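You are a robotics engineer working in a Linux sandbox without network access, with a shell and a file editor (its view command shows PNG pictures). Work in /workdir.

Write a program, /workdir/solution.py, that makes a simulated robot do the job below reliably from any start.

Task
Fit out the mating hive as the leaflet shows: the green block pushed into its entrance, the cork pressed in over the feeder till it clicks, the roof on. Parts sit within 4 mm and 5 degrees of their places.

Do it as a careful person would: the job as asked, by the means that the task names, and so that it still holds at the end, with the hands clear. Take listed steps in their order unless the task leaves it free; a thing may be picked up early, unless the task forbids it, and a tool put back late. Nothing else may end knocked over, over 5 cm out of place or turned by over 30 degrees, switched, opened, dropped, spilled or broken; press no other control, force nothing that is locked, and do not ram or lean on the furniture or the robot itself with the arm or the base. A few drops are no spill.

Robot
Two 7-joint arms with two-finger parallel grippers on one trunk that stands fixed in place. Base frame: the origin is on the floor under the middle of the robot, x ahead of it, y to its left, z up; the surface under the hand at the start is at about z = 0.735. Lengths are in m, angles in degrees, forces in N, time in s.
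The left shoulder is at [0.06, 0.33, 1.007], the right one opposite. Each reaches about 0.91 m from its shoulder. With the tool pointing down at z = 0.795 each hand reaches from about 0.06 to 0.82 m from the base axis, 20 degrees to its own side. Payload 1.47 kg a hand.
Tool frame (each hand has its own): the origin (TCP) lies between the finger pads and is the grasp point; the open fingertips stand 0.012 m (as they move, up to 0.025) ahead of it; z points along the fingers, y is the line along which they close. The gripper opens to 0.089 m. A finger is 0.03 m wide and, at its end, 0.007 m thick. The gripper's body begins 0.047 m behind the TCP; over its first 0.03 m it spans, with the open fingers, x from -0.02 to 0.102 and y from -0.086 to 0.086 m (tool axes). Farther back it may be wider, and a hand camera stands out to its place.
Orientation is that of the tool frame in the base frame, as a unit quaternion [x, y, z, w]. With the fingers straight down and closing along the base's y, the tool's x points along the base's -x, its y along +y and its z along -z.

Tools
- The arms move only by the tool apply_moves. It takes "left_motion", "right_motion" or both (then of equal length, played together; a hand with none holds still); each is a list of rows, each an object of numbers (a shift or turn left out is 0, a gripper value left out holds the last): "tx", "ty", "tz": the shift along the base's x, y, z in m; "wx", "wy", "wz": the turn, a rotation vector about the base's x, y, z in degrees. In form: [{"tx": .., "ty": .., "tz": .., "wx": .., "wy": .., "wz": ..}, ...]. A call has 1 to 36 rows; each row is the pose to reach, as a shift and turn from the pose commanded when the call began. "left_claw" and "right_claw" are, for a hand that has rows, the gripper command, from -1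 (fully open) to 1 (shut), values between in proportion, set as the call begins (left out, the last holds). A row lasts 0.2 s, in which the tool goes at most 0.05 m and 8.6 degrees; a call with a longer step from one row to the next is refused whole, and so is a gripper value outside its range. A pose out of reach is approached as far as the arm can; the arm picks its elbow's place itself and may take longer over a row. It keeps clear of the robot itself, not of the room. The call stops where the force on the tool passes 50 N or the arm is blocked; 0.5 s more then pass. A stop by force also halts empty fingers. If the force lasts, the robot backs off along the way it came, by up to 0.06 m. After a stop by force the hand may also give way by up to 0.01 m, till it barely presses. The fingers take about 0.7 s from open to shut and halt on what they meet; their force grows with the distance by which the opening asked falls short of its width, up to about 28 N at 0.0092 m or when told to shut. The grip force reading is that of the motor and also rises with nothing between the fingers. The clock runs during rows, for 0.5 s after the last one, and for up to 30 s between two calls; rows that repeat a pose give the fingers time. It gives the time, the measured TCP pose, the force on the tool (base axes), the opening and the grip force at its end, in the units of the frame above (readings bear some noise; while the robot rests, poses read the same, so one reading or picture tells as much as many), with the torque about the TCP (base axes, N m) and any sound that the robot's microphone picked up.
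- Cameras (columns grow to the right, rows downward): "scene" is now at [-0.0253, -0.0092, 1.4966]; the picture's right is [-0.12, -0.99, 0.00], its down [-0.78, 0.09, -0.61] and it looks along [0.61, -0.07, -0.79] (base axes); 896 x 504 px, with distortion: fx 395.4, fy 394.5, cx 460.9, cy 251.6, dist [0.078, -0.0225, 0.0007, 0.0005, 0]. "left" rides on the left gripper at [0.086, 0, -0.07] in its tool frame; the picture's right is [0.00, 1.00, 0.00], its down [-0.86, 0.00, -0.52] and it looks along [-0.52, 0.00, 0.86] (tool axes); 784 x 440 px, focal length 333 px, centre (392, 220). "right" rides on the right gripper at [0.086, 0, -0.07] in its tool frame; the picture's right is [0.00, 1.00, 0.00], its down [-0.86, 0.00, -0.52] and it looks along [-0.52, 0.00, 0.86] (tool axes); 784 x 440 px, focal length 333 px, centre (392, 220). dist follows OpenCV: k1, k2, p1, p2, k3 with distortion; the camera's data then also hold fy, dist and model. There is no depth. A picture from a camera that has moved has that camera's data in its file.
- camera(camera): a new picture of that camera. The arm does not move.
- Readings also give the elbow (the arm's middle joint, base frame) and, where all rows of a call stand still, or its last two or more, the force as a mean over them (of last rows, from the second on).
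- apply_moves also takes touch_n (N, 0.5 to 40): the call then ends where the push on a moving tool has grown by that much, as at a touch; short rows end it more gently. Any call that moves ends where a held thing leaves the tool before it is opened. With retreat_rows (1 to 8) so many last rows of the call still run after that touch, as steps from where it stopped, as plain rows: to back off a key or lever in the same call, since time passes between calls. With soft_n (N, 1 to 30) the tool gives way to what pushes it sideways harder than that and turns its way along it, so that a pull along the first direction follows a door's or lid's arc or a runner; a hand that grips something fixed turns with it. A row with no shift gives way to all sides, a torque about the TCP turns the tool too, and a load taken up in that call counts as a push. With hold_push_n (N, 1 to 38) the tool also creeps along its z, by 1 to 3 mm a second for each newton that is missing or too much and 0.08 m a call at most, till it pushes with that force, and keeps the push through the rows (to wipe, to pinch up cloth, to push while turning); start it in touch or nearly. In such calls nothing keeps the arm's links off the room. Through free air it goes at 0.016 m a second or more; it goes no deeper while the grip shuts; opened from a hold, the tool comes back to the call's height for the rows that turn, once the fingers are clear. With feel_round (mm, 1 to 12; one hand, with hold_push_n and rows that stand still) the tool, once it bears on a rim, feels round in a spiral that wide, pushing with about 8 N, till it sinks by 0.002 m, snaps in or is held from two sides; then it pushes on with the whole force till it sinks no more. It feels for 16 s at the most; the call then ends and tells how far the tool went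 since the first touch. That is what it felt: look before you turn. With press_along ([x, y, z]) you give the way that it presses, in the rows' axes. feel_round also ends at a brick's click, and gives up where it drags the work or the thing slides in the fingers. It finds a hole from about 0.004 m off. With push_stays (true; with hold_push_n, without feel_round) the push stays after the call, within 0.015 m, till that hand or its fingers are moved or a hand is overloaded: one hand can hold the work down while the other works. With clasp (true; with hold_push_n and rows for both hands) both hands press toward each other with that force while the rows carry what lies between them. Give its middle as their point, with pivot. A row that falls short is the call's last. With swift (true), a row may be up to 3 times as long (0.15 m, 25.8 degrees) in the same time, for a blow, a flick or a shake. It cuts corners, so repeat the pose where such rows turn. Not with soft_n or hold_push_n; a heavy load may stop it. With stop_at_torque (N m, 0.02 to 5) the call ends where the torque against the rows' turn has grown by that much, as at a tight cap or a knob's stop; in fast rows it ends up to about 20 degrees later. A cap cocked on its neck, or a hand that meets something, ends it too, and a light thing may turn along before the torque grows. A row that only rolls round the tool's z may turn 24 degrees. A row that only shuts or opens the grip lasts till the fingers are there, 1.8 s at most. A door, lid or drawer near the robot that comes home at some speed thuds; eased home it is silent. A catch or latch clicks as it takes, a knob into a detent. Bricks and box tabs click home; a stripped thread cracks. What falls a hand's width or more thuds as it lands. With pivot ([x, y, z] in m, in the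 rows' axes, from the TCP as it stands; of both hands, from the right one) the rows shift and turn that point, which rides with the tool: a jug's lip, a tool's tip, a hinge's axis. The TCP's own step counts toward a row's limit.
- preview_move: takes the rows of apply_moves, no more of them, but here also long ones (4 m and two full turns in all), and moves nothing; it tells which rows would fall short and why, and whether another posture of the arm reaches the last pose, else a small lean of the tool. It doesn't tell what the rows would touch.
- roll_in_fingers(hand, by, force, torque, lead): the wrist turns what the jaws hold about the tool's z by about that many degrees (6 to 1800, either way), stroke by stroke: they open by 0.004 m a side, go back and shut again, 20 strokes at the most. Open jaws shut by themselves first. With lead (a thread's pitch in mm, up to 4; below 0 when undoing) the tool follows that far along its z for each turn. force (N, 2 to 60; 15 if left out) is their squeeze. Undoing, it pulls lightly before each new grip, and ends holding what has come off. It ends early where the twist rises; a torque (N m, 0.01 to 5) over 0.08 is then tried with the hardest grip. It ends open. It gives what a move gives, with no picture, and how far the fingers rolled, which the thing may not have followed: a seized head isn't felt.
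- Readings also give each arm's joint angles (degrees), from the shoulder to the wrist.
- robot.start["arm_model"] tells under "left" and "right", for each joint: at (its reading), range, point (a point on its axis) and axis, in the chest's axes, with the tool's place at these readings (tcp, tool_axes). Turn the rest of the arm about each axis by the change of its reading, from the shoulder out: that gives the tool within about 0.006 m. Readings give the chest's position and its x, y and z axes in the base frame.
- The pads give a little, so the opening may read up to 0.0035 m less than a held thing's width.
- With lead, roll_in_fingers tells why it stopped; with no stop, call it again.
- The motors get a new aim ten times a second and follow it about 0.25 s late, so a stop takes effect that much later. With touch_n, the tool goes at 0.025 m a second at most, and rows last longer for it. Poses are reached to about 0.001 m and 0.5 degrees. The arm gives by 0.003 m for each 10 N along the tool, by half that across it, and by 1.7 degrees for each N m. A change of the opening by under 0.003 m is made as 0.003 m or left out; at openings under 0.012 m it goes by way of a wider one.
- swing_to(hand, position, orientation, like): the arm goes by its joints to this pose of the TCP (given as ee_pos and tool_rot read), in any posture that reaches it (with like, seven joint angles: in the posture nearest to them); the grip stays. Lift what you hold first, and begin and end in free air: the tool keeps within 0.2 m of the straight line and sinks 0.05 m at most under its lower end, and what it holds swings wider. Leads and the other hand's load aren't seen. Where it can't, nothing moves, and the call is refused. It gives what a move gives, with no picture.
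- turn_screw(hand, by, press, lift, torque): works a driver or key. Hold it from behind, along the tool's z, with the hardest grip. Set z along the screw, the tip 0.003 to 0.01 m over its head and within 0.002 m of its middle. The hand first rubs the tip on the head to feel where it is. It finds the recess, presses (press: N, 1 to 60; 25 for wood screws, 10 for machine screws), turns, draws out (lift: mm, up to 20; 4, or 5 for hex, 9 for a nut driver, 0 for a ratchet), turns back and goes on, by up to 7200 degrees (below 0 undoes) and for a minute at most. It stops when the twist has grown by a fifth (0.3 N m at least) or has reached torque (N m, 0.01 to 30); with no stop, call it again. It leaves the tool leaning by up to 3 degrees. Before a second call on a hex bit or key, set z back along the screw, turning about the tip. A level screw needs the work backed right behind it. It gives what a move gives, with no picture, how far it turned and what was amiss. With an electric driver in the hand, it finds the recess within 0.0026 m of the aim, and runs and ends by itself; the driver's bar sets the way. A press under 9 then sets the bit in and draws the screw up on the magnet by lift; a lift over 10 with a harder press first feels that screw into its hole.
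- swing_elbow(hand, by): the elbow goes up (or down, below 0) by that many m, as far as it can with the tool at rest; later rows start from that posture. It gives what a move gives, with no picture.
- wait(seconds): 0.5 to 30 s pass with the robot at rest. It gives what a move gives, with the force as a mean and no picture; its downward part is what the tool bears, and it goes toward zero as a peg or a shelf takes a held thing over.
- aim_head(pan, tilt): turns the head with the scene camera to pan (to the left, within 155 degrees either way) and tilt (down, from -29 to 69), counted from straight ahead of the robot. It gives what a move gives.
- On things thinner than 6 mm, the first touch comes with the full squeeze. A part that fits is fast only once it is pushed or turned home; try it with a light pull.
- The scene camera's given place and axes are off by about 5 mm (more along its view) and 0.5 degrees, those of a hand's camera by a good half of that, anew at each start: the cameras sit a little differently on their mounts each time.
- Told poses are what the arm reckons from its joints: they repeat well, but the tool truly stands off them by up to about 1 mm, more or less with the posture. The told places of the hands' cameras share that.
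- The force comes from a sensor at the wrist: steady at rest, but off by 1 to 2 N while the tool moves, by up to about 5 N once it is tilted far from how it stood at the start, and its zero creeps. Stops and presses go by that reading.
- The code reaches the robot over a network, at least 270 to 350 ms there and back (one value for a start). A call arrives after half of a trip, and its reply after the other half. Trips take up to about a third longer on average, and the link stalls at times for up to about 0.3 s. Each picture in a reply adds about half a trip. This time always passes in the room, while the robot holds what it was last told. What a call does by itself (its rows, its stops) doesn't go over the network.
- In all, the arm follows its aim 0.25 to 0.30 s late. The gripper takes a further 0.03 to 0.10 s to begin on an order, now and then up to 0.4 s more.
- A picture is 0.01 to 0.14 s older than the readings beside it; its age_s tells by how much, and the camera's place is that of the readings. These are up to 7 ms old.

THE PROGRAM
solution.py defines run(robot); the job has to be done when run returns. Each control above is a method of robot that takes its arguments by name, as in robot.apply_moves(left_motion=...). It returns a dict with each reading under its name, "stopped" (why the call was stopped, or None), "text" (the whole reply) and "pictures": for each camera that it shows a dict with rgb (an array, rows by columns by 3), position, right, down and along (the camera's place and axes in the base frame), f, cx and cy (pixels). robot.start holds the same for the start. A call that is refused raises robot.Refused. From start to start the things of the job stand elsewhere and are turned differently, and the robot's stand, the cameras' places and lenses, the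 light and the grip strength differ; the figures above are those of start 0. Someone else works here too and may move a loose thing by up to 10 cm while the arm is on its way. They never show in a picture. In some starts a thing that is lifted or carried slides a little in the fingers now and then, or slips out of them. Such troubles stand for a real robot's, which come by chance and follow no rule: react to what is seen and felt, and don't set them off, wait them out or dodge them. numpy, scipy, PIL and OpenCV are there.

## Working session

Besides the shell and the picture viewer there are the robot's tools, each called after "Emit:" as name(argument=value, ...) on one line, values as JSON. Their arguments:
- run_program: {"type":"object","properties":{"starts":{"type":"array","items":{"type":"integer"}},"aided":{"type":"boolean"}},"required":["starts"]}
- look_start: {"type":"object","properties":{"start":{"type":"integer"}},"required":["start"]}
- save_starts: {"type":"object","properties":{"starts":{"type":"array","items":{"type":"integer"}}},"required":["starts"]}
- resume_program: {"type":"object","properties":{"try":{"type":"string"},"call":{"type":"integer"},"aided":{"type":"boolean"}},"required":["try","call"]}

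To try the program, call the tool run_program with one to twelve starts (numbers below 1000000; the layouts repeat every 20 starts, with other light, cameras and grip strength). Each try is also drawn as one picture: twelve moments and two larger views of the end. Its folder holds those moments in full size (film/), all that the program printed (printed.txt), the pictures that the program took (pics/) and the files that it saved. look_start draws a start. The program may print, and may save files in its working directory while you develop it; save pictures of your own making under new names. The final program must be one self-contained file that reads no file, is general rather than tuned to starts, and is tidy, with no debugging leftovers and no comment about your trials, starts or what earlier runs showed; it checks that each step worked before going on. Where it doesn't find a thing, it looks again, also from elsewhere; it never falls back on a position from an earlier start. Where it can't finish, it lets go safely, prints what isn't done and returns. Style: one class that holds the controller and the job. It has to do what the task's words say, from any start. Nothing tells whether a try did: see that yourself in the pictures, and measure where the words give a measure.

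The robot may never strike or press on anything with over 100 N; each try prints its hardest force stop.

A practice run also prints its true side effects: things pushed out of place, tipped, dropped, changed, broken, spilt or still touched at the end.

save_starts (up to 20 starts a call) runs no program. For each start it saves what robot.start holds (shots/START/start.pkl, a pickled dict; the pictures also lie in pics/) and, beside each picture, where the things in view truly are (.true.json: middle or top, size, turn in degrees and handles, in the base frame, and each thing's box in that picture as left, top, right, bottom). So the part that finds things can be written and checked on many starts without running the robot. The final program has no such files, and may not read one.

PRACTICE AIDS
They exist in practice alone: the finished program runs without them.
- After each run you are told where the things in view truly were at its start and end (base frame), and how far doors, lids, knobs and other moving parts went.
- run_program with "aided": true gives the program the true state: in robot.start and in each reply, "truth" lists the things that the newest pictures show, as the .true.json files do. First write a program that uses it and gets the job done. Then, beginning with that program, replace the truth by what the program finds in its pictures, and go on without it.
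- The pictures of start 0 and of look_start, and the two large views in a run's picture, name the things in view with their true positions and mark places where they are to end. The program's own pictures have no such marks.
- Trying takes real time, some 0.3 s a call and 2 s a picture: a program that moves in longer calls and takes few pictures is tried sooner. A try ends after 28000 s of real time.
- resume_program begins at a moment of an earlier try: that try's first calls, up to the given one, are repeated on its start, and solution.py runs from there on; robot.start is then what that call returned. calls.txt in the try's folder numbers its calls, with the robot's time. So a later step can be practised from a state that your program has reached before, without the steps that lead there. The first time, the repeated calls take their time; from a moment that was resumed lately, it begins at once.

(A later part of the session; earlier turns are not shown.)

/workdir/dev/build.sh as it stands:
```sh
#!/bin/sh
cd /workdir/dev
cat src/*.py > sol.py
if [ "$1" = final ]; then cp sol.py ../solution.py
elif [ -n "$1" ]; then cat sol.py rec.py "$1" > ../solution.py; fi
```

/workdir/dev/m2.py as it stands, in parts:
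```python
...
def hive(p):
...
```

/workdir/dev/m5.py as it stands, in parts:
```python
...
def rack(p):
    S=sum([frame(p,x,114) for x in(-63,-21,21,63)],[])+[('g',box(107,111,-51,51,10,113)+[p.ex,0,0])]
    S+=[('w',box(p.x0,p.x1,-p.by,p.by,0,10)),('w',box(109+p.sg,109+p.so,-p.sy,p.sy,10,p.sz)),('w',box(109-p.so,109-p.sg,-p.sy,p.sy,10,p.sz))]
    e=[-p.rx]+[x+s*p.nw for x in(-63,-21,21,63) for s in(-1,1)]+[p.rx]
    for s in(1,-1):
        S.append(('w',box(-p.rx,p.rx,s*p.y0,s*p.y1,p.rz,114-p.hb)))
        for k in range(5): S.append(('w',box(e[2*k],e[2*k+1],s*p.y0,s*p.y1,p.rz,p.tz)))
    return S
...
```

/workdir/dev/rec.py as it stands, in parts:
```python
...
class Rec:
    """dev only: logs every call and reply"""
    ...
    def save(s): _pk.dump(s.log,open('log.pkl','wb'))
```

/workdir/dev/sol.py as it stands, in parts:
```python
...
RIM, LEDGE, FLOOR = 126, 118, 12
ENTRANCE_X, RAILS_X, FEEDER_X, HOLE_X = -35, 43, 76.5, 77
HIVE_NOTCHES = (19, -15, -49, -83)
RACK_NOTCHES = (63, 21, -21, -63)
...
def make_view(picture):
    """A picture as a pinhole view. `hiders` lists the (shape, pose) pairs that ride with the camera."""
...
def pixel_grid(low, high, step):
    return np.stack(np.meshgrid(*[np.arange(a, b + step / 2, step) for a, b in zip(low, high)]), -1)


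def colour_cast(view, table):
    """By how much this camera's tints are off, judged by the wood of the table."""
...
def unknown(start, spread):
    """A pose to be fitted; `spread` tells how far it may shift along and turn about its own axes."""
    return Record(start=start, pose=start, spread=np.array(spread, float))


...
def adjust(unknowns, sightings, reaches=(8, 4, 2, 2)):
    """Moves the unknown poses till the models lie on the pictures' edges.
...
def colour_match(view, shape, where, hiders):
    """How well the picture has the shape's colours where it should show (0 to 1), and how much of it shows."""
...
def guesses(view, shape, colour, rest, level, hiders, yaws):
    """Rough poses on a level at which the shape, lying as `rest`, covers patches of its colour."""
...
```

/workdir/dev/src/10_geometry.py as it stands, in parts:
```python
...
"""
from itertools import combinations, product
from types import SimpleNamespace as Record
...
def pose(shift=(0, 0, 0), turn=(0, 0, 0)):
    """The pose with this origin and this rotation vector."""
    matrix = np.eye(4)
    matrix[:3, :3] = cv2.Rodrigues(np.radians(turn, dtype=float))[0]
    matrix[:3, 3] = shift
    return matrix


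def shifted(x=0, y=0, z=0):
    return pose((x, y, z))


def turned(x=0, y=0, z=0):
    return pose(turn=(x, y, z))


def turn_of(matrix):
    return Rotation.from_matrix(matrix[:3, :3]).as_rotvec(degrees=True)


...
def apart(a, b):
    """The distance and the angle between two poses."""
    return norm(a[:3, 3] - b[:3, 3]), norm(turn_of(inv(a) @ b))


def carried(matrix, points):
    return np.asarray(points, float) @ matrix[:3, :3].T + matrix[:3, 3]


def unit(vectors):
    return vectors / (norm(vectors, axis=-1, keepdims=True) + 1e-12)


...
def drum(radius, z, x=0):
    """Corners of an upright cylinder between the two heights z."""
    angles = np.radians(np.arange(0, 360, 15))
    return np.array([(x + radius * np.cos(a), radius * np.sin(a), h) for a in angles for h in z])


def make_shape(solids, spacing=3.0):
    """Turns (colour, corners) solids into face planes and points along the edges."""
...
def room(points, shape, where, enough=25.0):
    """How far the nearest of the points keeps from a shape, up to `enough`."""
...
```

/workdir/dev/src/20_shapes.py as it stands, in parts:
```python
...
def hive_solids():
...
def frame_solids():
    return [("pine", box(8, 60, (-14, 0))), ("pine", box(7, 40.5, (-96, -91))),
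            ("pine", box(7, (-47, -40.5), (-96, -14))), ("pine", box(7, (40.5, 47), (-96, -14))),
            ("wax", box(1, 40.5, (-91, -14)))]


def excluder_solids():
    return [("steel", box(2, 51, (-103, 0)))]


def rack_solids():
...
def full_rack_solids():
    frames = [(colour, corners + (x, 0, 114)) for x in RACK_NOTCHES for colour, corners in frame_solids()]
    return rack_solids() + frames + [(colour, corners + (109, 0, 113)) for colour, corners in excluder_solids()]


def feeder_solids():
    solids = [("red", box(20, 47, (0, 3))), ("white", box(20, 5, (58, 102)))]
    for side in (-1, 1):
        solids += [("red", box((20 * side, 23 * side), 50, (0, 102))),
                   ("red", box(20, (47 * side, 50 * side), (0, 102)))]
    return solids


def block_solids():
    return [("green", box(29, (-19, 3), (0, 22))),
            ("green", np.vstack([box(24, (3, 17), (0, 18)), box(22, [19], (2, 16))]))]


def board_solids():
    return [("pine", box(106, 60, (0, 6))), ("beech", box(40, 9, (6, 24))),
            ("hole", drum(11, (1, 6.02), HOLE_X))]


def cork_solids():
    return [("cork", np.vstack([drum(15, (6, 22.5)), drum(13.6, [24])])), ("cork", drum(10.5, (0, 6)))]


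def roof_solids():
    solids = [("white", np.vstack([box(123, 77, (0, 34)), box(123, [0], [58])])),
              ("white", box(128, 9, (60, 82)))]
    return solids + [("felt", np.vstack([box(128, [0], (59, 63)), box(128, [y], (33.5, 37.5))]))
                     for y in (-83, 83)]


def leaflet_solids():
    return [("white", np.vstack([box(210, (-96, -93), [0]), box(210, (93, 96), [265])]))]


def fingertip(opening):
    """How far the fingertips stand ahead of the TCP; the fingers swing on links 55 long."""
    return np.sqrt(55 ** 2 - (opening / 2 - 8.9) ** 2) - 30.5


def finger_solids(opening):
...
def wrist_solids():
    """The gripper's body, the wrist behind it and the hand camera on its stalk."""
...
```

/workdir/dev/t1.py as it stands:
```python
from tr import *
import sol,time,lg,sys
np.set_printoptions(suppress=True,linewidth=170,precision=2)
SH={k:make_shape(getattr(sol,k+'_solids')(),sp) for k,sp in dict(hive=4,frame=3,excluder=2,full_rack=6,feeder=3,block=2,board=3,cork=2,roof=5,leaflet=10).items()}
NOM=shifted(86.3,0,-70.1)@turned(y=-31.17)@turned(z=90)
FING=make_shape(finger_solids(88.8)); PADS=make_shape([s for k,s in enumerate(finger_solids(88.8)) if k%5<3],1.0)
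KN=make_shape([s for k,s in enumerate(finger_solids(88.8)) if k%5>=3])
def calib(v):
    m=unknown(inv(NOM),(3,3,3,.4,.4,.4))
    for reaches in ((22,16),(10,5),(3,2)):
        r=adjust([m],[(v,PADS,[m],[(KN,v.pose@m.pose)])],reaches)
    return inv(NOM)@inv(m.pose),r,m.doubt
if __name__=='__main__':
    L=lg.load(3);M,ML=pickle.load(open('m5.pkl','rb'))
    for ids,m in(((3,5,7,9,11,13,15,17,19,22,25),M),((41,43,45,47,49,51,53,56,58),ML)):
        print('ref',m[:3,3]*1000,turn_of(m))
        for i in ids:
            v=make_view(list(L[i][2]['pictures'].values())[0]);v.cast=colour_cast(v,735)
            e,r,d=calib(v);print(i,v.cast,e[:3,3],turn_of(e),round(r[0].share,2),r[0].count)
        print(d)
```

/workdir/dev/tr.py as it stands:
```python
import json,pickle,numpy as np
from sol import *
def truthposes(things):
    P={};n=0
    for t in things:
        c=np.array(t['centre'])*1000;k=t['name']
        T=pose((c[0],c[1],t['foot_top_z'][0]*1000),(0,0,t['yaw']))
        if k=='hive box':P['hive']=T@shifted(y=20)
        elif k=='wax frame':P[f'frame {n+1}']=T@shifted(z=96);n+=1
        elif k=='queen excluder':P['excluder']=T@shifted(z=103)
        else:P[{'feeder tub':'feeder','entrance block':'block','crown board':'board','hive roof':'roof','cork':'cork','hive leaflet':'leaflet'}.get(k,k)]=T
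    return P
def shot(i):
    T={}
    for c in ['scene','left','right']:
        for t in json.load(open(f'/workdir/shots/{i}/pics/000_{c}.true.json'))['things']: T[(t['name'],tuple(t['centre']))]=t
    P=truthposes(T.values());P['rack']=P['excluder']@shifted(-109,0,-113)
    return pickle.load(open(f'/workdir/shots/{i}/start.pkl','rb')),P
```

```bash
cd /workdir/dev
cat > src/40_reach.py <<'E'
# ---------------------------------------------------------------- the hand and its grips

TABLE = 735
OPEN = 88.8
SHOULDERS = {"left": np.array([60.0, 330, 1007]), "right": np.array([60.0, -330, 1007])}
CAMERA = shifted(86.3, 0, -70.1) @ turned(y=-31.17) @ turned(z=90)
DOWN = turned(y=180)


def raised(where, height):
    return shifted(z=height) @ where


def between(a, b, share):
    middle = a @ pose(turn=share * turn_of(inv(a) @ b))
    middle[:3, 3] = a[:3, 3] + share * (b[:3, 3] - a[:3, 3])
    return middle


def heading(tool):
    """The way along the table in which the hand camera looks."""
    return np.degrees(np.arctan2(-tool[0, 1], tool[1, 1]))


def lean(tool):
    return np.degrees(np.arccos(np.clip(-tool[2, 2], -1, 1)))


def bearing(side, tool):
    way = tool[:3, 3] - SHOULDERS[side]
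    return np.degrees(np.arctan2(way[1], way[0]))


def twist(side, tool):
    """How far the wrist is rolled from the middle of its range."""
    return (heading(tool) - bearing(side, tool)) % 360 - 180


def stretch(side, tool):
    """The distance from the shoulder to the joint that bends the wrist; 649 is the straight arm."""
    way = carried(inv(tool), SHOULDERS[side])
    return np.hypot(way[2] + 247, norm(way[:2]) - 76)


def strain(side, tool):
    """How awkward a pose is for an arm; infinite where it is out of reach."""
    span, roll = stretch(side, tool), abs(twist(side, tool))
    if not 150 < span < 634 or roll > 168 or lean(tool) > 52:
        return np.inf
    return (max(span - 590, 0) / 25) ** 2 + (max(220 - span, 0) / 35) ** 2 + (roll / 150) ** 6


@cache
def finger_shape(opening):
    return make_shape(finger_solids(opening), 5.0)


@cache
def wrist_points():
    return make_shape(wrist_solids(), 9.0).points


def grips(point, across, width, opening, tilts=(0,), cost=0.0):
    """Grips from above that shut along the direction `across` on a point 10 behind the fingertips."""
    return [Record(tool=pose(point) @ turned(z=across + flip) @ DOWN @ turned(y=tilt) @ shifted(z=10 - fingertip(width)),
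                   width=width, opening=opening, cost=cost + (tilt / (30 if tilt > 0 else 20)) ** 2)
            for flip in (-90, 90) for tilt in tilts]


def wall_grips():
    tilts = (0, 15, 30, -15)
    found = [grips((x, 60 * side, RIM - 22), 90, 16, 40, tilts, abs(x) / 100)
             for side in (-1, 1) for x in (-65, -35, 0, 30)]
    return sum(found + [grips((108 * side, 0, RIM - 22), 0, 12, 40, tilts, 1) for side in (-1, 1)], [])


def block_grips():
    by_ends = [grips((0, y, z), 0, 58, opening, (0, -8, -12, -16, -22, 15, 30), (z - 15) / 6 + (80 - opening) / 20)
               for y in (-8, -17, -20) for z in (15, 19) for opening in (80, 68)]
    return sum(by_ends + [grips((0, 0, z), 90, 38, 50, (0, 15, 30), 1 + (z - 13) / 6) for z in (13, 18)], [])


def cork_grips():
    return sum([grips((0, 0, 18.5 + tilt / 5), across, 30, 44, [tilt])
                for across in range(0, 180, 20) for tilt in (0, 15, 30)], [])


def make_things():
    """All things by name. `seats` are a part's right poses in the hive, `lift` is the rise that frees it."""
    def thing(name, solids, spacing, colour, seat=None, turns=(0, 180), lift=40, handles=(), fixed=False):
        return Record(name=name, shape=make_shape(solids, spacing), colour=colour, lift=lift, grips=list(handles),
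                      turns=turns, seats=[pose(seat, (0, 0, turn)) for turn in turns] if seat else [],
                      fixed=fixed, pose=None, in_hive=None)

    bar_grips = sum([grips((0, y, -7), 0, 16, 26, (0, 15, 30, 40), abs(y) / 15) for y in (0, -20, 20)], [])
    things = [
        thing("hive", hive_solids(), 4, "blue", turns=[0], handles=wall_grips()),
        thing("rack", rack_solids(), 6, "beech", turns=[0], fixed=True),
        thing("leaflet", leaflet_solids(), 8, "white", turns=[0], fixed=True),
        thing("block", block_solids(), 2, "green", (ENTRANCE_X, -71, FLOOR), [0], handles=block_grips()),
        thing("excluder", excluder_solids(), 2, "steel", (RAILS_X, 0, FLOOR + 103), lift=112,
              handles=grips((0, 0, -16), 0, 4, 22, (0, 10, 18, 30))),
        thing("feeder", feeder_solids(), 3, "red", (FEEDER_X, 0, FLOOR), lift=40,
              handles=grips((0, 0, 88), 90, 10, 34, (0, 8))),
        *[thing(f"frame {k}", frame_solids(), 2.5, "pine", (x, 0, 116), lift=106, handles=bar_grips)
          for k, x in enumerate(HIVE_NOTCHES, 1)],
        thing("board", board_solids(), 3, "pine", (0, 0, LEDGE), [0],
              handles=grips((0, 0, 19), 90, 18, 40, [0]) + grips((0, 0, 22), 90, 18, 40, [15])),
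        thing("cork", cork_solids(), 2, "cork", (HOLE_X, 0, LEDGE), range(0, 360, 20), handles=cork_grips()),
        thing("roof", roof_solids(), 5, "felt", (0, 0, RIM - 20),
              handles=grips((0, 0, 75), 90, 18, 44, [0]) + grips((0, 0, 78), 90, 18, 44, (-15, 15)))]
    return {item.name: item for item in things}


E
sed -i 's/^from itertools import combinations, product/from functools import cache\nfrom itertools import combinations, product/' src/10_geometry.py
cat > src/50_job.py <<'E'
# ---------------------------------------------------------------- the job

Setback = RuntimeError
STANDING = (30, 30, 0.5, 0.08, 0.08, 10)


class HiveFitter:
    """Controls both arms and works through the leaflet."""

    def __init__(self, robot):
        self.robot = robot
        self.things = make_things()
        self.hive, self.rack = self.things["hive"], self.things["rack"]
        self.hands = [Record(side=side, offset=np.zeros(3), mount=np.eye(4), holds=None) for side in SHOULDERS]
        self.casts = {}
        self.take_in(robot.start)

    # ---- readings and motion

    def take_in(self, reply):
        self.reply = reply
        for hand in self.hands:
            hand.told = 1000 * np.array(reply[f"{hand.side}_ee_pos"])
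            hand.opening = 1000 * reply[f"{hand.side}_grip_width"]
            hand.force = np.array(reply[f"{hand.side}_contact_force"])
            hand.pose = pose(hand.told + hand.offset,
                             Rotation.from_quat(reply[f"{hand.side}_tool_rot"]).as_rotvec(degrees=True))
        self.follow()

    def follow(self):
        """Lets held things go with their hand, and fitted parts with the hive."""
        for hand in self.hands:
            if hand.holds:
                hand.holds.pose = hand.pose @ inv(hand.grasp)
        for thing in self.things.values():
            if thing.in_hive is not None:
                thing.pose = self.hive.pose @ thing.in_hive

    def other(self, hand):
        return self.hands[hand is self.hands[0]]

    @staticmethod
    def rows_from(start, poses):
        keys = ("tx", "ty", "tz", "wx", "wy", "wz")
        return [dict(zip(keys, np.r_[(p - start)[:3, 3] / 1000, turn_of(p @ inv(start))].tolist())) for p in poses]

    def move(self, hand, path, opening=None, step=40.0, pause=0, **options):
        """Takes the tool through a list of poses. Tells whether it got to the last one."""
        start = hand.pose
        poses = [start] * pause
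        for a, b in zip([start] + path, path):
            distance, angle = apart(a, b)
            count = max(1, int(np.ceil(max(distance / step, angle / 8))))
            poses += [between(a, b, k / count) for k in range(1, count + 1)]
        if opening is not None:
            options[f"{hand.side}_claw"] = float(np.clip(1 - 2 * opening / OPEN, -1, 1))
        while poses:
            count = next((k for k, p in enumerate(poses) if k == 36 or apart(start, p)[1] > 170), len(poses))
            options[f"{hand.side}_motion"] = self.rows_from(start, poses[:count])
            self.take_in(self.robot.apply_moves(**options))
            start, poses = poses[count - 1], poses[count:]
            distance, angle = apart(hand.pose, start)
            if self.reply["stopped"] or distance > 6 or angle > 3:
                return False
        return True

    def set_fingers(self, hand, opening):
        self.move(hand, [hand.pose], opening)

    def settle(self, hand, goal):
        """Works off the small error that a move leaves."""
        for _ in range(2):
            if np.any(np.greater(apart(hand.pose, goal), (0.3, 0.2))):
                self.move(hand, [goal], step=15, pause=1)

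    def swing(self, hand, goal):
        """Goes to a pose by the joints, ending with the elbow up."""
        sign = 1 if hand.side == "right" else -1
        like = [sign * bearing(hand.side, goal), 0, 0, 110, 0, 70, -sign * twist(hand.side, goal)]
        try:
            self.take_in(self.robot.swing_to(
                hand=hand.side, position=((goal[:3, 3] - hand.offset) / 1000).tolist(),
                orientation=Rotation.from_matrix(goal[:3, :3]).as_quat().tolist(), like=list(map(float, like))))
        except self.robot.Refused:
            return False
        return np.all(np.less(apart(hand.pose, goal), (8, 4)))

    def cruising(self, hand, tool):
        """The same pose, high enough for the hand and its load to pass over everything."""
        tops = [carried(t.pose, t.shape.corners)[:, 2].max() for t in self.obstacles(hand.holds)
                if t.name != "leaflet"]
        low = tool[2, 3] - 30
        if hand.holds:
            low = min(low, carried(tool @ inv(hand.grasp), hand.holds.shape.corners)[:, 2].min())
        return raised(tool, max(0, max(tops + [TABLE + RIM]) + 18 - low))

    def travel(self, hand, goal, opening=None):
        """Rises, crosses over with the wrist rolling the way that it can, and sinks to the goal."""
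        start, end = self.cruising(hand, hand.pose), self.cruising(hand, goal)
        if apart(hand.pose, goal)[0] < 30 and apart(hand.pose, goal)[1] < 10:
            start, end = hand.pose, goal
        roll = (twist(hand.side, end) + bearing(hand.side, end)) - (twist(hand.side, start) + bearing(hand.side, start))
        count = int(max(apart(start, end)[0] / 36, abs(roll) / 7, 1)) + 1
        unrolled = end @ inv(pose(end[:3, 3])) if False else pose(end[:3, 3]) @ turned(z=-roll) @ pose(-end[:3, 3]) @ end
        path = []
        for share in np.linspace(0, 1, count + 1):
            tool = between(start, unrolled, share)
            tool = pose(tool[:3, 3]) @ turned(z=roll * share) @ pose(-tool[:3, 3]) @ tool
            inward = pose(unit((SHOULDERS[hand.side] - tool[:3, 3]) * (5, 5, 0)) * 5)
            while stretch(hand.side, tool) > 636:
                tool = inward @ tool
            path.append(self.cruising(hand, tool) if start is not hand.pose else tool)
        if self.move(hand, path + [goal], opening):
            return
        if self.reply["stopped"] and norm(hand.force) > 8:
            raise Setback("the hand met something on its way")
        self.check_grip(hand)
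        self.move(hand, [raised(self.cruising(hand, hand.pose), 60)])
        if not (self.swing(hand, raised(path[-1], 50)) and self.move(hand, [path[-1], goal])):
            raise Setback("the arm doesn't get there")

    def park(self, hand):
        rest = shifted(330, 1.6 * SHOULDERS[hand.side][1], 1080) @ turned(z=180) @ DOWN
        if apart(hand.pose, rest)[0] > 20:
            self.travel(hand, rest)

    def check_grip(self, hand):
        """Notices a part that has left the fingers."""
        if hand.holds and hand.opening < max(hand.grip.width - 6, 0.6):
            lost, hand.holds = hand.holds, None
            lost.pose = None
            raise Setback(f"the {lost.name} slipped out of the fingers")

    # ---- seeing

    def view_of(self, camera, picture):
        view = make_view(picture)
        if camera not in self.casts:
            self.casts[camera] = colour_cast(view, TABLE)
        view.cast = self.casts[camera]
        for hand in self.hands:
            if hand.side == camera:
                view.pose = view.told @ hand.mount
                hand.pose = view.told @ inv(CAMERA)
                hand.offset = hand.pose[:3, 3] - hand.told
                view.hiders = [(finger_shape(round(hand.opening)), hand.pose)]
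        self.follow()
        return view

    def look(self, camera):
        return self.view_of(camera, self.robot.camera(camera=camera)["pictures"][camera])

    def obstacles(self, *but):
        return [t for t in self.things.values() if t.pose is not None and all(t is not b for b in but)]

    def hiders(self, view, *but):
        return view.hiders + [(t.shape, t.pose) for t in self.obstacles(*but)]

    def calibrate(self, hand, views):
        """Finds how the camera sits on its hand from the outline of the open fingers."""
        solids = finger_solids(OPEN)
        pads = make_shape([s for k, s in enumerate(solids) if k % 5 < 3], 1.0)
        links = make_shape([s for k, s in enumerate(solids) if k % 5 >= 3])
        tool = unknown(inv(CAMERA), (3, 3, 3, 0.4, 0.4, 0.4))
        for reaches in ((22, 16), (10, 5), (3, 2)):
            adjust([tool], [(view, pads, [tool], [(links, view.pose @ tool.pose)]) for view in views], reaches)
        hand.mount = inv(tool.pose @ CAMERA)
        for view in views:
            view.pose = view.told @ hand.mount

    def match(self, view, shape, start, hiders, spread=STANDING, reaches=(10, 6, 3, 2)):
        """Fits a shape from a rough pose, and rates how well the picture bears it out."""
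        where = unknown(start, spread)
        result = adjust([where], [(view, shape, [inv(view.pose), where], hiders)], reaches)[0]
        result.pose, result.doubt = where.pose, where.doubt
        result.colour, result.shown = colour_match(view, shape, result.pose, hiders)
        result.score = result.share * result.colour * result.shown ** 0.3
        result.good = result.share > 0.48 and result.colour > 0.45 and result.shown > 0.2 and result.count > 20
        return result

    def search(self, view, thing, shape=None):
        """The best match for a thing anywhere on the table in this view, or None."""
        shape = shape or thing.shape
        hiders = self.hiders(view, thing, *[t for t in self.obstacles() if thing is self.hive and t.in_hive is not None])
        yaws = range(-120, -50, 10) if thing.name == "leaflet" else range(0, 360 // len(thing.turns), 10)
        starts = guesses(view, shape, "pine" if thing is self.rack else thing.colour, np.eye(4), TABLE, hiders, yaws)
        results = [self.match(view, shape, start, hiders) for start in starts]
        if results and len(thing.turns) == 1 and not thing.fixed:
            results.append(self.match(view, shape, max(results, key=lambda r: r.score).pose @ turned(z=180), hiders))
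        return max((r for r in results if r.good), key=lambda r: r.score, default=None)

    def overview(self, hand, x=470, y=190, height=1240, yaw=180):
        """A view straight down from high above this hand's half of the table."""
        y = y if hand.side == "left" else -y - 150
        self.travel(hand, shifted(x, y, height) @ turned(z=yaw + 90) @ DOWN @ inv(CAMERA), None if hand.holds else OPEN)
        return self.look(hand.side)

    def survey(self):
        views = []
        for hand in self.hands:
            own = [self.view_of(hand.side, self.robot.start["pictures"][hand.side])] if hand is self.hands[0] else own_next
            if hand is self.hands[0]:
                own_next = [self.view_of("right", self.robot.start["pictures"]["right"])]
                self.park(self.hands[1])
            own += [self.overview(hand, yaw=180), self.overview(hand, x=560, height=1200, yaw=160 if hand.side == "left" else 200)]
            self.calibrate(hand, own)
            views += own[1:]
            self.park(hand)
        for name in ("hive", "rack", "board", "roof", "feeder", "block", "cork", "leaflet"):
            thing = self.things[name]
            shape = make_shape(full_rack_solids(), 6) if thing is self.rack else None
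            found = [r for r in (self.search(view, thing, shape) for view in views) if r]
            print(name, [(round(r.share, 2), round(r.colour, 2), round(r.shown, 2)) for r in found])
            if found:
                thing.pose = max(found, key=lambda r: r.score).pose
            if thing is self.rack and found:
                self.things["excluder"].pose = thing.pose @ shifted(109, 0, 113)
                for k, x in enumerate(RACK_NOTCHES, 1):
                    self.things[f"frame {k}"].pose = thing.pose @ shifted(x, 0, 114)
        self.ground = ConvexHull(np.vstack([carried(t.pose, t.shape.corners)[:, :2] for t in self.obstacles()]))

    def observe(self, view, thing):
        """Brings a standing thing's pose up to date from a view. Tells whether it was seen."""
        result = self.match(view, thing.shape, thing.pose, self.hiders(view, thing), reaches=(8, 4, 2, 2))
        print("   see", thing.name, np.round([result.share, result.colour, result.shown], 2), result.count, (inv(thing.pose) @ result.pose)[:3, 3].round(2), turn_of(inv(thing.pose) @ result.pose).round(2))
        if not result.good:
            result = self.search(view, thing)
        if result:
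            thing.pose = result.pose
            self.follow()
        return bool(result)

    def observe_held(self, view, hand):
        """Measures how the part lies between the fingers."""
        part = hand.holds
        slide = unknown(np.eye(4), (2, 0.5, 1, 0.3, 0.7, 0.3))
        chain = [inv(view.pose) @ hand.pose, slide, inv(hand.grasp)]
        result = adjust([slide], [(view, part.shape, chain, self.hiders(view, part))], (8, 4, 2, 2))[0]
        print("   held", part.name, round(result.share, 2), result.count, slide.pose[:3, 3].round(2), turn_of(slide.pose).round(2), slide.doubt.round(2))
        hand.grasp = hand.grasp @ inv(slide.pose)
        self.follow()

    # ---- planning

    def hand_room(self, tool, opening, obstacles):
        """The room that the hand has to spare in this pose; below 0 it is too near something."""
        spare = 8.0
        for points, margin in ((finger_shape(round(opening)).points, 1.2), (wrist_points(), 5)):
            points = carried(tool, points)
            spare = min([spare, points[:, 2].min() - TABLE - margin]
                        + [room(points, t.shape, t.pose, 14) - margin for t in obstacles])
            if spare < 0:
                break
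        return spare

    def effort(self, hand, tools, opening, obstacles):
        """The cost of a run of tool poses; infinite where one is out of reach or has no room."""
        cost = max(strain(hand.side, tool) for tool in tools)
        spare = np.inf
        for tool in tools:
            if cost == np.inf or spare < 0:
                break
            spare = min(spare, self.hand_room(tool, opening, obstacles))
        return cost + 2 / (1 + spare) if spare >= 0 else np.inf

    def pick_cost(self, hand, part, where, grip):
        tool = where @ grip.tool
        near = self.obstacles(part) + [Record(shape=part.shape, pose=where)]
        return self.effort(hand, [raised(tool, h) for h in (0, 25, 60, max(part.lift, 100))], grip.opening, near)

    def seat_cost(self, hand, part, seat, grip):
        where = self.hive.pose @ seat
        if part.name == "block":
            tools = [where @ pose(way) @ grip.tool for way in ((0, 0, 0), (0, -24, 0), (0, -24, 60), (0, -24, 130))]
        else:
            tools = [raised(where @ grip.tool, h) for h in (0, 25, self.entry(part, seat) + 25)]
        return self.effort(hand, tools, min(grip.opening, grip.width + 9), self.obstacles(part))

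    @staticmethod
    def entry(part, seat):
        """How far a part has to sink from the height of the rim to its seat."""
        return RIM - seat[2, 3] - part.shape.low[2]

    def direct_plan(self, part, where):
        """The best hand, grip and seat to take a part from `where` into the hive in one go, or None."""
        plans = []
        for hand in self.hands:
            extra = 0 if part.name != "block" else getattr(self.hold_plan(self.other(hand)), "cost", np.inf)
            for grip, seat in product(part.grips, part.seats):
                rough = extra + grip.cost + sum(strain(hand.side, p @ grip.tool) for p in (where, self.hive.pose @ seat))
                if rough < np.inf:
                    plans.append(Record(hand=hand, grip=grip, seat=seat, spot=None, cost=rough, extra=extra))
        return self.cheapest(plans, lambda p: p.extra + p.grip.cost + self.seat_cost(p.hand, part, p.seat, p.grip)
                             + self.pick_cost(p.hand, part, where, p.grip))

    @staticmethod
    def cheapest(plans, true_cost):
        """The plan of least true cost; the cost that a plan comes with is a lower bound."""
        best = None
        for plan in sorted(plans, key=lambda p: p.cost):
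            if best and plan.cost > best.cost - 0.5:
                break
            plan.cost = true_cost(plan)
            if plan.cost < (best.cost if best else np.inf):
                best = plan
        return best

    def hold_plan(self, hand):
        """How this hand can hold the wall across from the entrance, or None."""
        plans = [Record(hand=hand, grip=grip, cost=grip.cost + abs(grip.tool[0, 3] - ENTRANCE_X) / 25)
                 for grip in self.hive.grips if grip.tool[1, 3] > 40]
        return self.cheapest(plans, lambda p: p.cost + self.pick_cost(hand, self.hive, self.hive.pose, p.grip))

    def free_spots(self, part):
        """Places to set a part down: empty notches of the rack for a frame, else the open table."""
        others = self.obstacles(part)
        if part.name.startswith("frame"):
            spots = [self.rack.pose @ pose((x, 0, 114), (0, 0, turn)) for x in RACK_NOTCHES for turn in part.turns]
            return [s for s in spots if all(apart(s, t.pose)[0] > 15 for t in others)]
        places = pixel_grid(self.ground.min_bound, self.ground.max_bound, 35).reshape(-1, 2)
        size = norm((part.shape.high - part.shape.low)[:2]) / 2
        places = places[np.max(places @ self.ground.equations[:, :2].T + self.ground.equations[:, 2], axis=1) < -size / 2]
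        places = [p for p in places if all(room(drum(size, (5, 60)) + (*p, TABLE), t.shape, t.pose) > 20 for t in others)]
        places.sort(key=lambda p: norm(p - self.hive.pose[:2, 3]) + norm(p - (350, 0)))
        return [pose((*p, TABLE), (0, 0, yaw)) for p in places[:12] for yaw in range(0, 360, 45)]

    def relay_plan(self, part):
        """How to bring a part to a spot from which it can go into the hive, or None."""
        picks = [Record(hand=hand, grip=grip, cost=grip.cost + self.pick_cost(hand, part, part.pose, grip))
                 for hand in self.hands for grip in part.grips]
        picks = [p for p in picks if p.cost < np.inf]
        options = []
        for spot in self.free_spots(part) if picks else []:
            first = self.cheapest([Record(**vars(p), spot=spot) for p in picks],
                                  lambda p: p.cost + self.pick_cost(p.hand, part, spot, p.grip))
            second = first and self.direct_plan(part, spot)
            if second:
                first.cost += second.cost
                options.append(first)
                if len(options) == 6:
                    break
        return min(options, key=lambda p: p.cost, default=None)

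    def plan(self, part):
        return self.direct_plan(part, part.pose) or self.relay_plan(part)

    # ---- handling

    def take(self, hand, thing, grip):
        """Looks at a thing from just above, and closes the fingers on it."""
        planned = thing.pose
        self.travel(hand, raised(planned @ grip.tool, 70), OPEN)
        if not self.observe(self.look(hand.side), thing):
            thing.pose = None
            raise Setback(f"the {thing.name} isn't where it was")
        thing.pose = min((thing.pose @ turned(z=turn) for turn in thing.turns), key=lambda p: apart(p, planned)[1])
        if apart(thing.pose, planned)[0] > 10 or (apart(thing.pose, planned)[1] > 8 and thing.name != "cork"):
            raise Setback(f"the {thing.name} has moved")
        goal = thing.pose @ grip.tool
        self.move(hand, [raised(goal, 40)], grip.opening, step=15, pause=2)
        self.settle(hand, raised(goal, 40))
        if not self.move(hand, [goal], step=5, touch_n=4):
            raise Setback(f"the fingers met something on their way to the {thing.name}")
        self.settle(hand, goal)
        self.set_fingers(hand, 0)
        print("   grip", hand.opening, grip.width, hand.force)
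        if not max(grip.width - 5, 0.6) < hand.opening < grip.width + 3:
            raise Setback(f"the fingers missed the {thing.name}")
        off = (inv(goal) @ hand.pose)
        hand.holds, hand.grip, hand.grasp = thing, grip, grip.tool @ pose(off[:3, 3] * (1, 0, 1), turn_of(off) * (0, 1, 0))
        thing.in_hive = None

    def lift(self, hand):
        self.move(hand, [raised(hand.pose, 12)], step=6)
        self.move(hand, [raised(hand.pose, hand.holds.lift - 12)], step=25)
        self.check_grip(hand)

    def let_go(self, hand, rise=70):
        self.set_fingers(hand, min(hand.grip.opening, hand.grip.width + 9))
        hand.holds = None
        self.move(hand, [raised(hand.pose, rise)], step=20)

    def line_up(self, hand, place):
        """Brings the held part to a pose in the hive's frame, checking both by sight."""
        for _ in range(4):
            self.check_grip(hand)
            view = self.look(hand.side)
            self.observe_held(view, hand)
            if not self.observe(view, self.hive):
                print("   hive unseen")
            goal = self.hive.pose @ place @ hand.grasp
            distance, angle = apart(hand.pose, goal)
            print("   line up", round(distance, 2), round(angle, 2))
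            if distance > 12:
                self.travel(hand, goal)
            self.settle(hand, goal)
            if distance < 2 and angle < 1:
                return
        raise Setback(f"the {hand.holds.name} can't be lined up")

    def lower(self, hand, goal, step=4, touch=3.5):
        """Sinks straight toward a pose till it is there or bears on something. Gives the way left."""
        self.move(hand, [goal], step=step, touch_n=touch)
        left = hand.pose[2, 3] - goal[2, 3]
        print("   lower", (hand.pose - goal)[:3, 3].round(2), hand.force, self.reply["stopped"], self.reply["text"].split("time_s")[0])
        return left

    def insert(self, hand, seat):
        part = hand.holds
        entry = self.entry(part, seat)
        self.travel(hand, self.hive.pose @ raised(seat, entry + 12) @ hand.grasp)
        self.line_up(hand, raised(seat, entry + 12))
        if part.name.startswith("frame"):
            self.lower(hand, self.hive.pose @ raised(seat, 30) @ hand.grasp, 5)
            self.line_up(hand, raised(seat, 30))
        if part.name == "board":
            self.line_up(hand, raised(seat, entry + 3))
        self.lower(hand, self.hive.pose @ raised(seat, -(12 if part.name == "roof" else 2)) @ hand.grasp, 3)
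        if part.name == "cork":
            self.move(hand, [hand.pose], pause=10, hold_push_n=20, feel_round=4)
            print(self.reply["text"].split("time_s")[0], (inv(self.hive.pose) @ part.pose)[:3, 3])
        part.in_hive = inv(self.hive.pose) @ part.pose
        print("   in hive", part.in_hive[:3, 3].round(1), turn_of(part.in_hive).round(1))
        self.let_go(hand)
        if part.name == "cork":
            top = self.hive.pose @ seat @ shifted(z=24 + fingertip(0))
            top[:3, :3] = hand.pose[:3, :3]
            self.move(hand, [raised(top, 15)], 0, pause=3)
            self.lower(hand, raised(top, -3), 2)
            for force in (15, 25, 38):
                self.move(hand, [hand.pose], pause=10, hold_push_n=force)
                print(force, (hand.pose - top)[:3, 3], hand.force, self.reply["text"].split("time_s")[0])
            self.move(hand, [raised(hand.pose, 70)])
        self.set_fingers(hand, OPEN)
        view = self.look(hand.side)
        self.observe(view, self.hive)
        result = self.match(view, part.shape, part.pose, self.hiders(view, part), (3, 3, 2, 2, 2, 2), (6, 3, 2))
        print("   result", result.share, result.count, (inv(self.hive.pose) @ result.pose)[:3, 3].round(1), turn_of(inv(self.hive.pose) @ result.pose).round(1), result.doubt.round(2))

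    def push_block(self, hand, seat):
        part, holder = hand.holds, self.other(hand)
        before = shifted(y=-24) @ seat
        self.travel(hand, self.hive.pose @ raised(before, 15) @ hand.grasp)
        self.take(holder, self.hive, self.hold_plan(holder).grip)
        holder.holds = None
        self.line_up(hand, raised(before, 0.6))
        for y in (-12, -6, -3, 0, 2, 4, 6):
            self.move(hand, [self.hive.pose @ shifted(y=y, z=0.5) @ seat @ hand.grasp], step=3)
            print("   push", y, (inv(self.hive.pose) @ part.pose)[:3, 3].round(1), hand.force, holder.force, holder.pose[:3, 3].round(1), self.reply["text"].split("time_s")[0])
        self.look(hand.side)
        self.move(hand, [self.hive.pose @ seat @ hand.grasp], step=3)
        part.in_hive = seat
        self.let_go(hand, 30)
        self.look(hand.side)
        self.let_go(holder)
        self.park(holder)

    def set_down(self, hand, spot):
        part = hand.holds
        self.travel(hand, raised(spot @ hand.grasp, part.lift))
        self.check_grip(hand)
        self.observe_held(self.look(hand.side), hand)
        self.settle(hand, raised(spot @ hand.grasp, part.lift))
        self.lower(hand, raised(spot @ hand.grasp, -1.5))
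        self.let_go(hand)

    def install(self, part):
        for _ in range(5):
            try:
                plan = self.plan(part)
                print(part.name, self.reply["time_s"], plan and (plan.hand.side, round(plan.cost, 1), plan.spot is not None, round(lean(plan.grip.tool)), round(twist(plan.hand.side, part.pose @ plan.grip.tool))))
                if not plan:
                    return
                self.park(self.other(plan.hand))
                self.take(plan.hand, part, plan.grip)
                self.lift(plan.hand)
                if plan.spot is not None:
                    self.set_down(plan.hand, plan.spot)
                    continue
                (self.push_block if part.name == "block" else self.insert)(plan.hand, plan.seat)
                return
            except Setback as trouble:
                print(trouble)
                if part.pose is None or any(h.holds for h in self.hands):
                    raise

    def run(self):
        self.survey()
        for part in self.things.values():
            if part.seats:
                self.install(part)
        for hand in self.hands:
            self.park(hand)


def run(robot):
    HiveFitter(robot).run()
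E
cat > drv.py <<'E'

def run(robot):
    np.set_printoptions(suppress=True, linewidth=170)
    robot=Rec(robot)
    try: HiveFitter(robot).run()
    finally: robot.save()
E
./build.sh drv.py
cat > t3.py <<'E'
from tr import *
import time,sys
class Fake:
    def __init__(s,d): s.start=d
def job(i):
    d,P=shot(i);J=HiveFitter(Fake(d))
    fr=sorted([P.pop(k) for k in list(P) if k.startswith('frame')],key=lambda T:T[1,3])
    for k,T in enumerate(fr,1):P[f'frame {k}']=T
    if 'leaflet' not in P: P['leaflet']=pose((P['rack'][0,3]+235,-150,735),(0,0,-90))
    for k,T in P.items(): J.things[k].pose=T
    J.ground=ConvexHull(np.vstack([carried(t.pose,t.shape.corners)[:,:2] for t in J.obstacles()]))
    return J
if __name__=='__main__':
  for i in map(int,sys.argv[1:]):
    J=job(i);line=f'{i}: ';t0=time.time()
    for p in J.things.values():
        if p.seats:
            pl=J.plan(p)
            line+=p.name[:2]+p.name[-1]+(' NONE | ' if not pl else f' {pl.hand.side[0].upper()}{"*" if pl.spot is not None else ""}{lean(pl.grip.tool):.0f} {pl.cost:.1f}| ')
            p.in_hive=p.seats[0];J.follow()
    print(line,'%.0fs'%(time.time()-t0),flush=True)
E
export OMP_NUM_THREADS=1 OPENBLAS_NUM_THREADS=1; timeout 500 python3 t3.py 0 1 2 3 4 5 6 7 8 9 > /tmp/o1 2>&1 & timeout 500 python3 t3.py 10 11 12 13 14 15 16 17 18 19 > /tmp/o2 2>&1; wait; cat /tmp/o1 /tmp/o2
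```

```text
0: blk L12 2.4| exr R10 0.6| fer R8 1.7| fr1 NONE | fr2 R15 2.2| fr3 R30 2.9| fr4 NONE | bod R0 0.7| cok R0 0.8| rof R0 0.5|  3s
1: blk R*0 6.3| exr R0 0.4| fer R0 0.8| fr1 NONE | fr2 L15 2.2| fr3 L15 2.2| fr4 NONE | bod R0 0.7| cok R0 0.9| rof R0 0.5|  7s
2: blk L*0 3.5| exr L10 0.6| fer L0 0.9| fr1 NONE | fr2 L30 2.9| fr3 L40 3.8| fr4 NONE | bod R0 0.8| cok L0 0.8| rof R0 0.5|  11s
3: blk L15 2.4| exr R0 0.4| fer L*0 2.0| fr1 NONE | fr2 R15 2.2| fr3 R30 2.9| fr4 NONE | bod R0 0.7| cok L*0 1.4| rof R0 0.5|  12s
4: blk L8 2.3| exr R0 0.4| fer R0 0.8| fr1 NONE | fr2 R15 2.2| fr3 R15 2.2| fr4 NONE | bod R0 0.7| cok R0 0.8| rof R0 0.5|  4s
5: blk L*0 3.1| exr R0 0.4| fer R0 0.8| fr1 NONE | fr2 L0 1.9| fr3 L0 1.9| fr4 NONE | bod L0 0.7| cok R0 0.8| rof R0 0.5|  11s
6: blk L*0 7.0| exr R0 0.4| fer R0 0.8| fr1 NONE | fr2 R0 1.9| fr3 R0 1.9| fr4 NONE | bod R15 3.6| cok R0 0.8| rof R0 0.5|  9s
7: blk L8 3.5| exr R0 0.4| fer R0 0.8| fr1 NONE | fr2 R15 2.2| fr3 L15 2.2| fr4 NONE | bod R0 0.8| cok R0 0.8| rof R0 0.5|  6s
8: blk L8 3.2| exr R0 0.4| fer NONE | fr1 NONE | fr2 L0 2.1| fr3 L0 1.9| fr4 NONE | bod L0 0.7| cok R0 0.8| rof R0 0.5|  7s
9: blk L*0 3.0| exr R0 0.4| fer R0 0.9| fr1 NONE | fr2 R0 1.9| fr3 R0 1.9| fr4 NONE | bod R15 2.5| cok R0 0.8| rof R0 0.5|  12s
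10: blk L8 3.3| exr R0 0.4| fer R0 0.8| fr1 NONE | fr2 R0 1.9| fr3 R0 2.0| fr4 NONE | bod L15 1.0| cok R0 0.8| rof R0 0.5|  6s
11: blk R*15 3.6| exr R0 0.4| fer R8 1.6| fr1 NONE | fr2 R15 2.2| fr3 R15 2.2| fr4 NONE | bod R0 0.8| cok R0 1.1| rof R0 0.5|  6s
12: blk L15 2.4| exr R0 0.4| fer R0 0.8| fr1 NONE | fr2 R0 1.9| fr3 R0 1.9| fr4 NONE | bod L15 1.0| cok R0 0.8| rof R0 0.5|  6s
13: blk L8 2.1| exr R10 0.6| fer L*0 1.9| fr1 NONE | fr2 L15 2.2| fr3 L15 2.2| fr4 NONE | bod R0 0.7| cok R0 0.8| rof R0 0.5|  5s
14: blk R8 4.3| exr R0 0.4| fer L0 0.9| fr1 NONE | fr2 R15 2.2| fr3 L30 2.9| fr4 NONE | bod R0 0.9| cok L0 0.8| rof R0 0.4|  6s
15: blk NONE | exr R0 0.4| fer R0 0.8| fr1 NONE | fr2 R0 1.9| fr3 R0 2.0| fr4 NONE | bod R0 0.7| cok R0 1.1| rof R0 0.5|  42s
16: blk NONE | exr R0 0.5| fer L0 1.4| fr1 NONE | fr2 R15 2.2| fr3 R30 2.9| fr4 NONE | bod R0 0.7| cok L0 0.8| rof R0 0.5|  119s
17: blk L12 2.8| exr R0 0.4| fer R0 0.8| fr1 NONE | fr2 R0 1.9| fr3 R0 1.9| fr4 NONE | bod R15 2.1| cok R0 0.8| rof R0 0.5|  5s
18: blk L8 1.7| exr R0 0.4| fer R0 0.8| fr1 NONE | fr2 R0 1.9| fr3 L0 1.9| fr4 NONE | bod L0 0.7| cok R0 0.8| rof R0 0.5|  7s
19: blk L8 1.7| exr R0 0.4| fer R0 0.9| fr1 NONE | fr2 R15 2.2| fr3 L15 2.2| fr4 NONE | bod R0 0.7| cok R0 0.8| rof R0 0.5|  4s
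```

```bash
cd /workdir; ls; ls dev dev/src; wc -l dev/src/*; cat dev/build.sh; cat dev/rec.py dev/drv.py
```

```text
dev
pics
runs
shots
solution.py
start0
dev:
base.py
build.sh
c1.pkl
c1.py
c2.py
drv.py
kin.py
lg.py
m1.pkl
m1.py
m2.py
m3.pkl
m3.py
m4.py
m5.pkl
m5.py
m6.py
meas.py
mont.py
rec.py
sol.py
src
t1.py
t2.py
t3.py
tr.py

dev/src:
10_geometry.py
20_shapes.py
30_vision.py
40_reach.py
50_job.py
  121 dev/src/10_geometry.py
  135 dev/src/20_shapes.py
  233 dev/src/30_vision.py
  114 dev/src/40_reach.py
  497 dev/src/50_job.py
 1100 total
#!/bin/sh
cd /workdir/dev
cat src/*.py > sol.py
if [ "$1" = final ]; then cp sol.py ../solution.py
elif [ -n "$1" ]; then cat sol.py rec.py "$1" > ../solution.py; fi

import pickle as _pk, time as _tm
class Rec:
    """dev only: logs every call and reply"""
    def __init__(s,robot):
        s._r=robot; s.start=robot.start; s.Refused=robot.Refused; s.log=[('start',{},s._slim(robot.start))]
    def _slim(s,o):
        import cv2
        d=dict(o); d['pictures']={c:{k:(v if k!='rgb' else cv2.imencode('.png',v)[1]) for k,v in p.items()} for c,p in o.get('pictures',{}).items()}
        return d
    def __getattr__(s,n):
        f=getattr(s._r,n)
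        def g(**kw):
            try: o=f(**kw)
            except s.Refused as e:
                s.log.append((n,kw,{'refused':str(e),'pictures':{}})); raise
            s.log.append((n,kw,s._slim(o))); return o
        return g
    def save(s): _pk.dump(s.log,open('log.pkl','wb'))

def run(robot):
    np.set_printoptions(suppress=True, linewidth=170)
    robot=Rec(robot)
    try: HiveFitter(robot).run()
    finally: robot.save()
```

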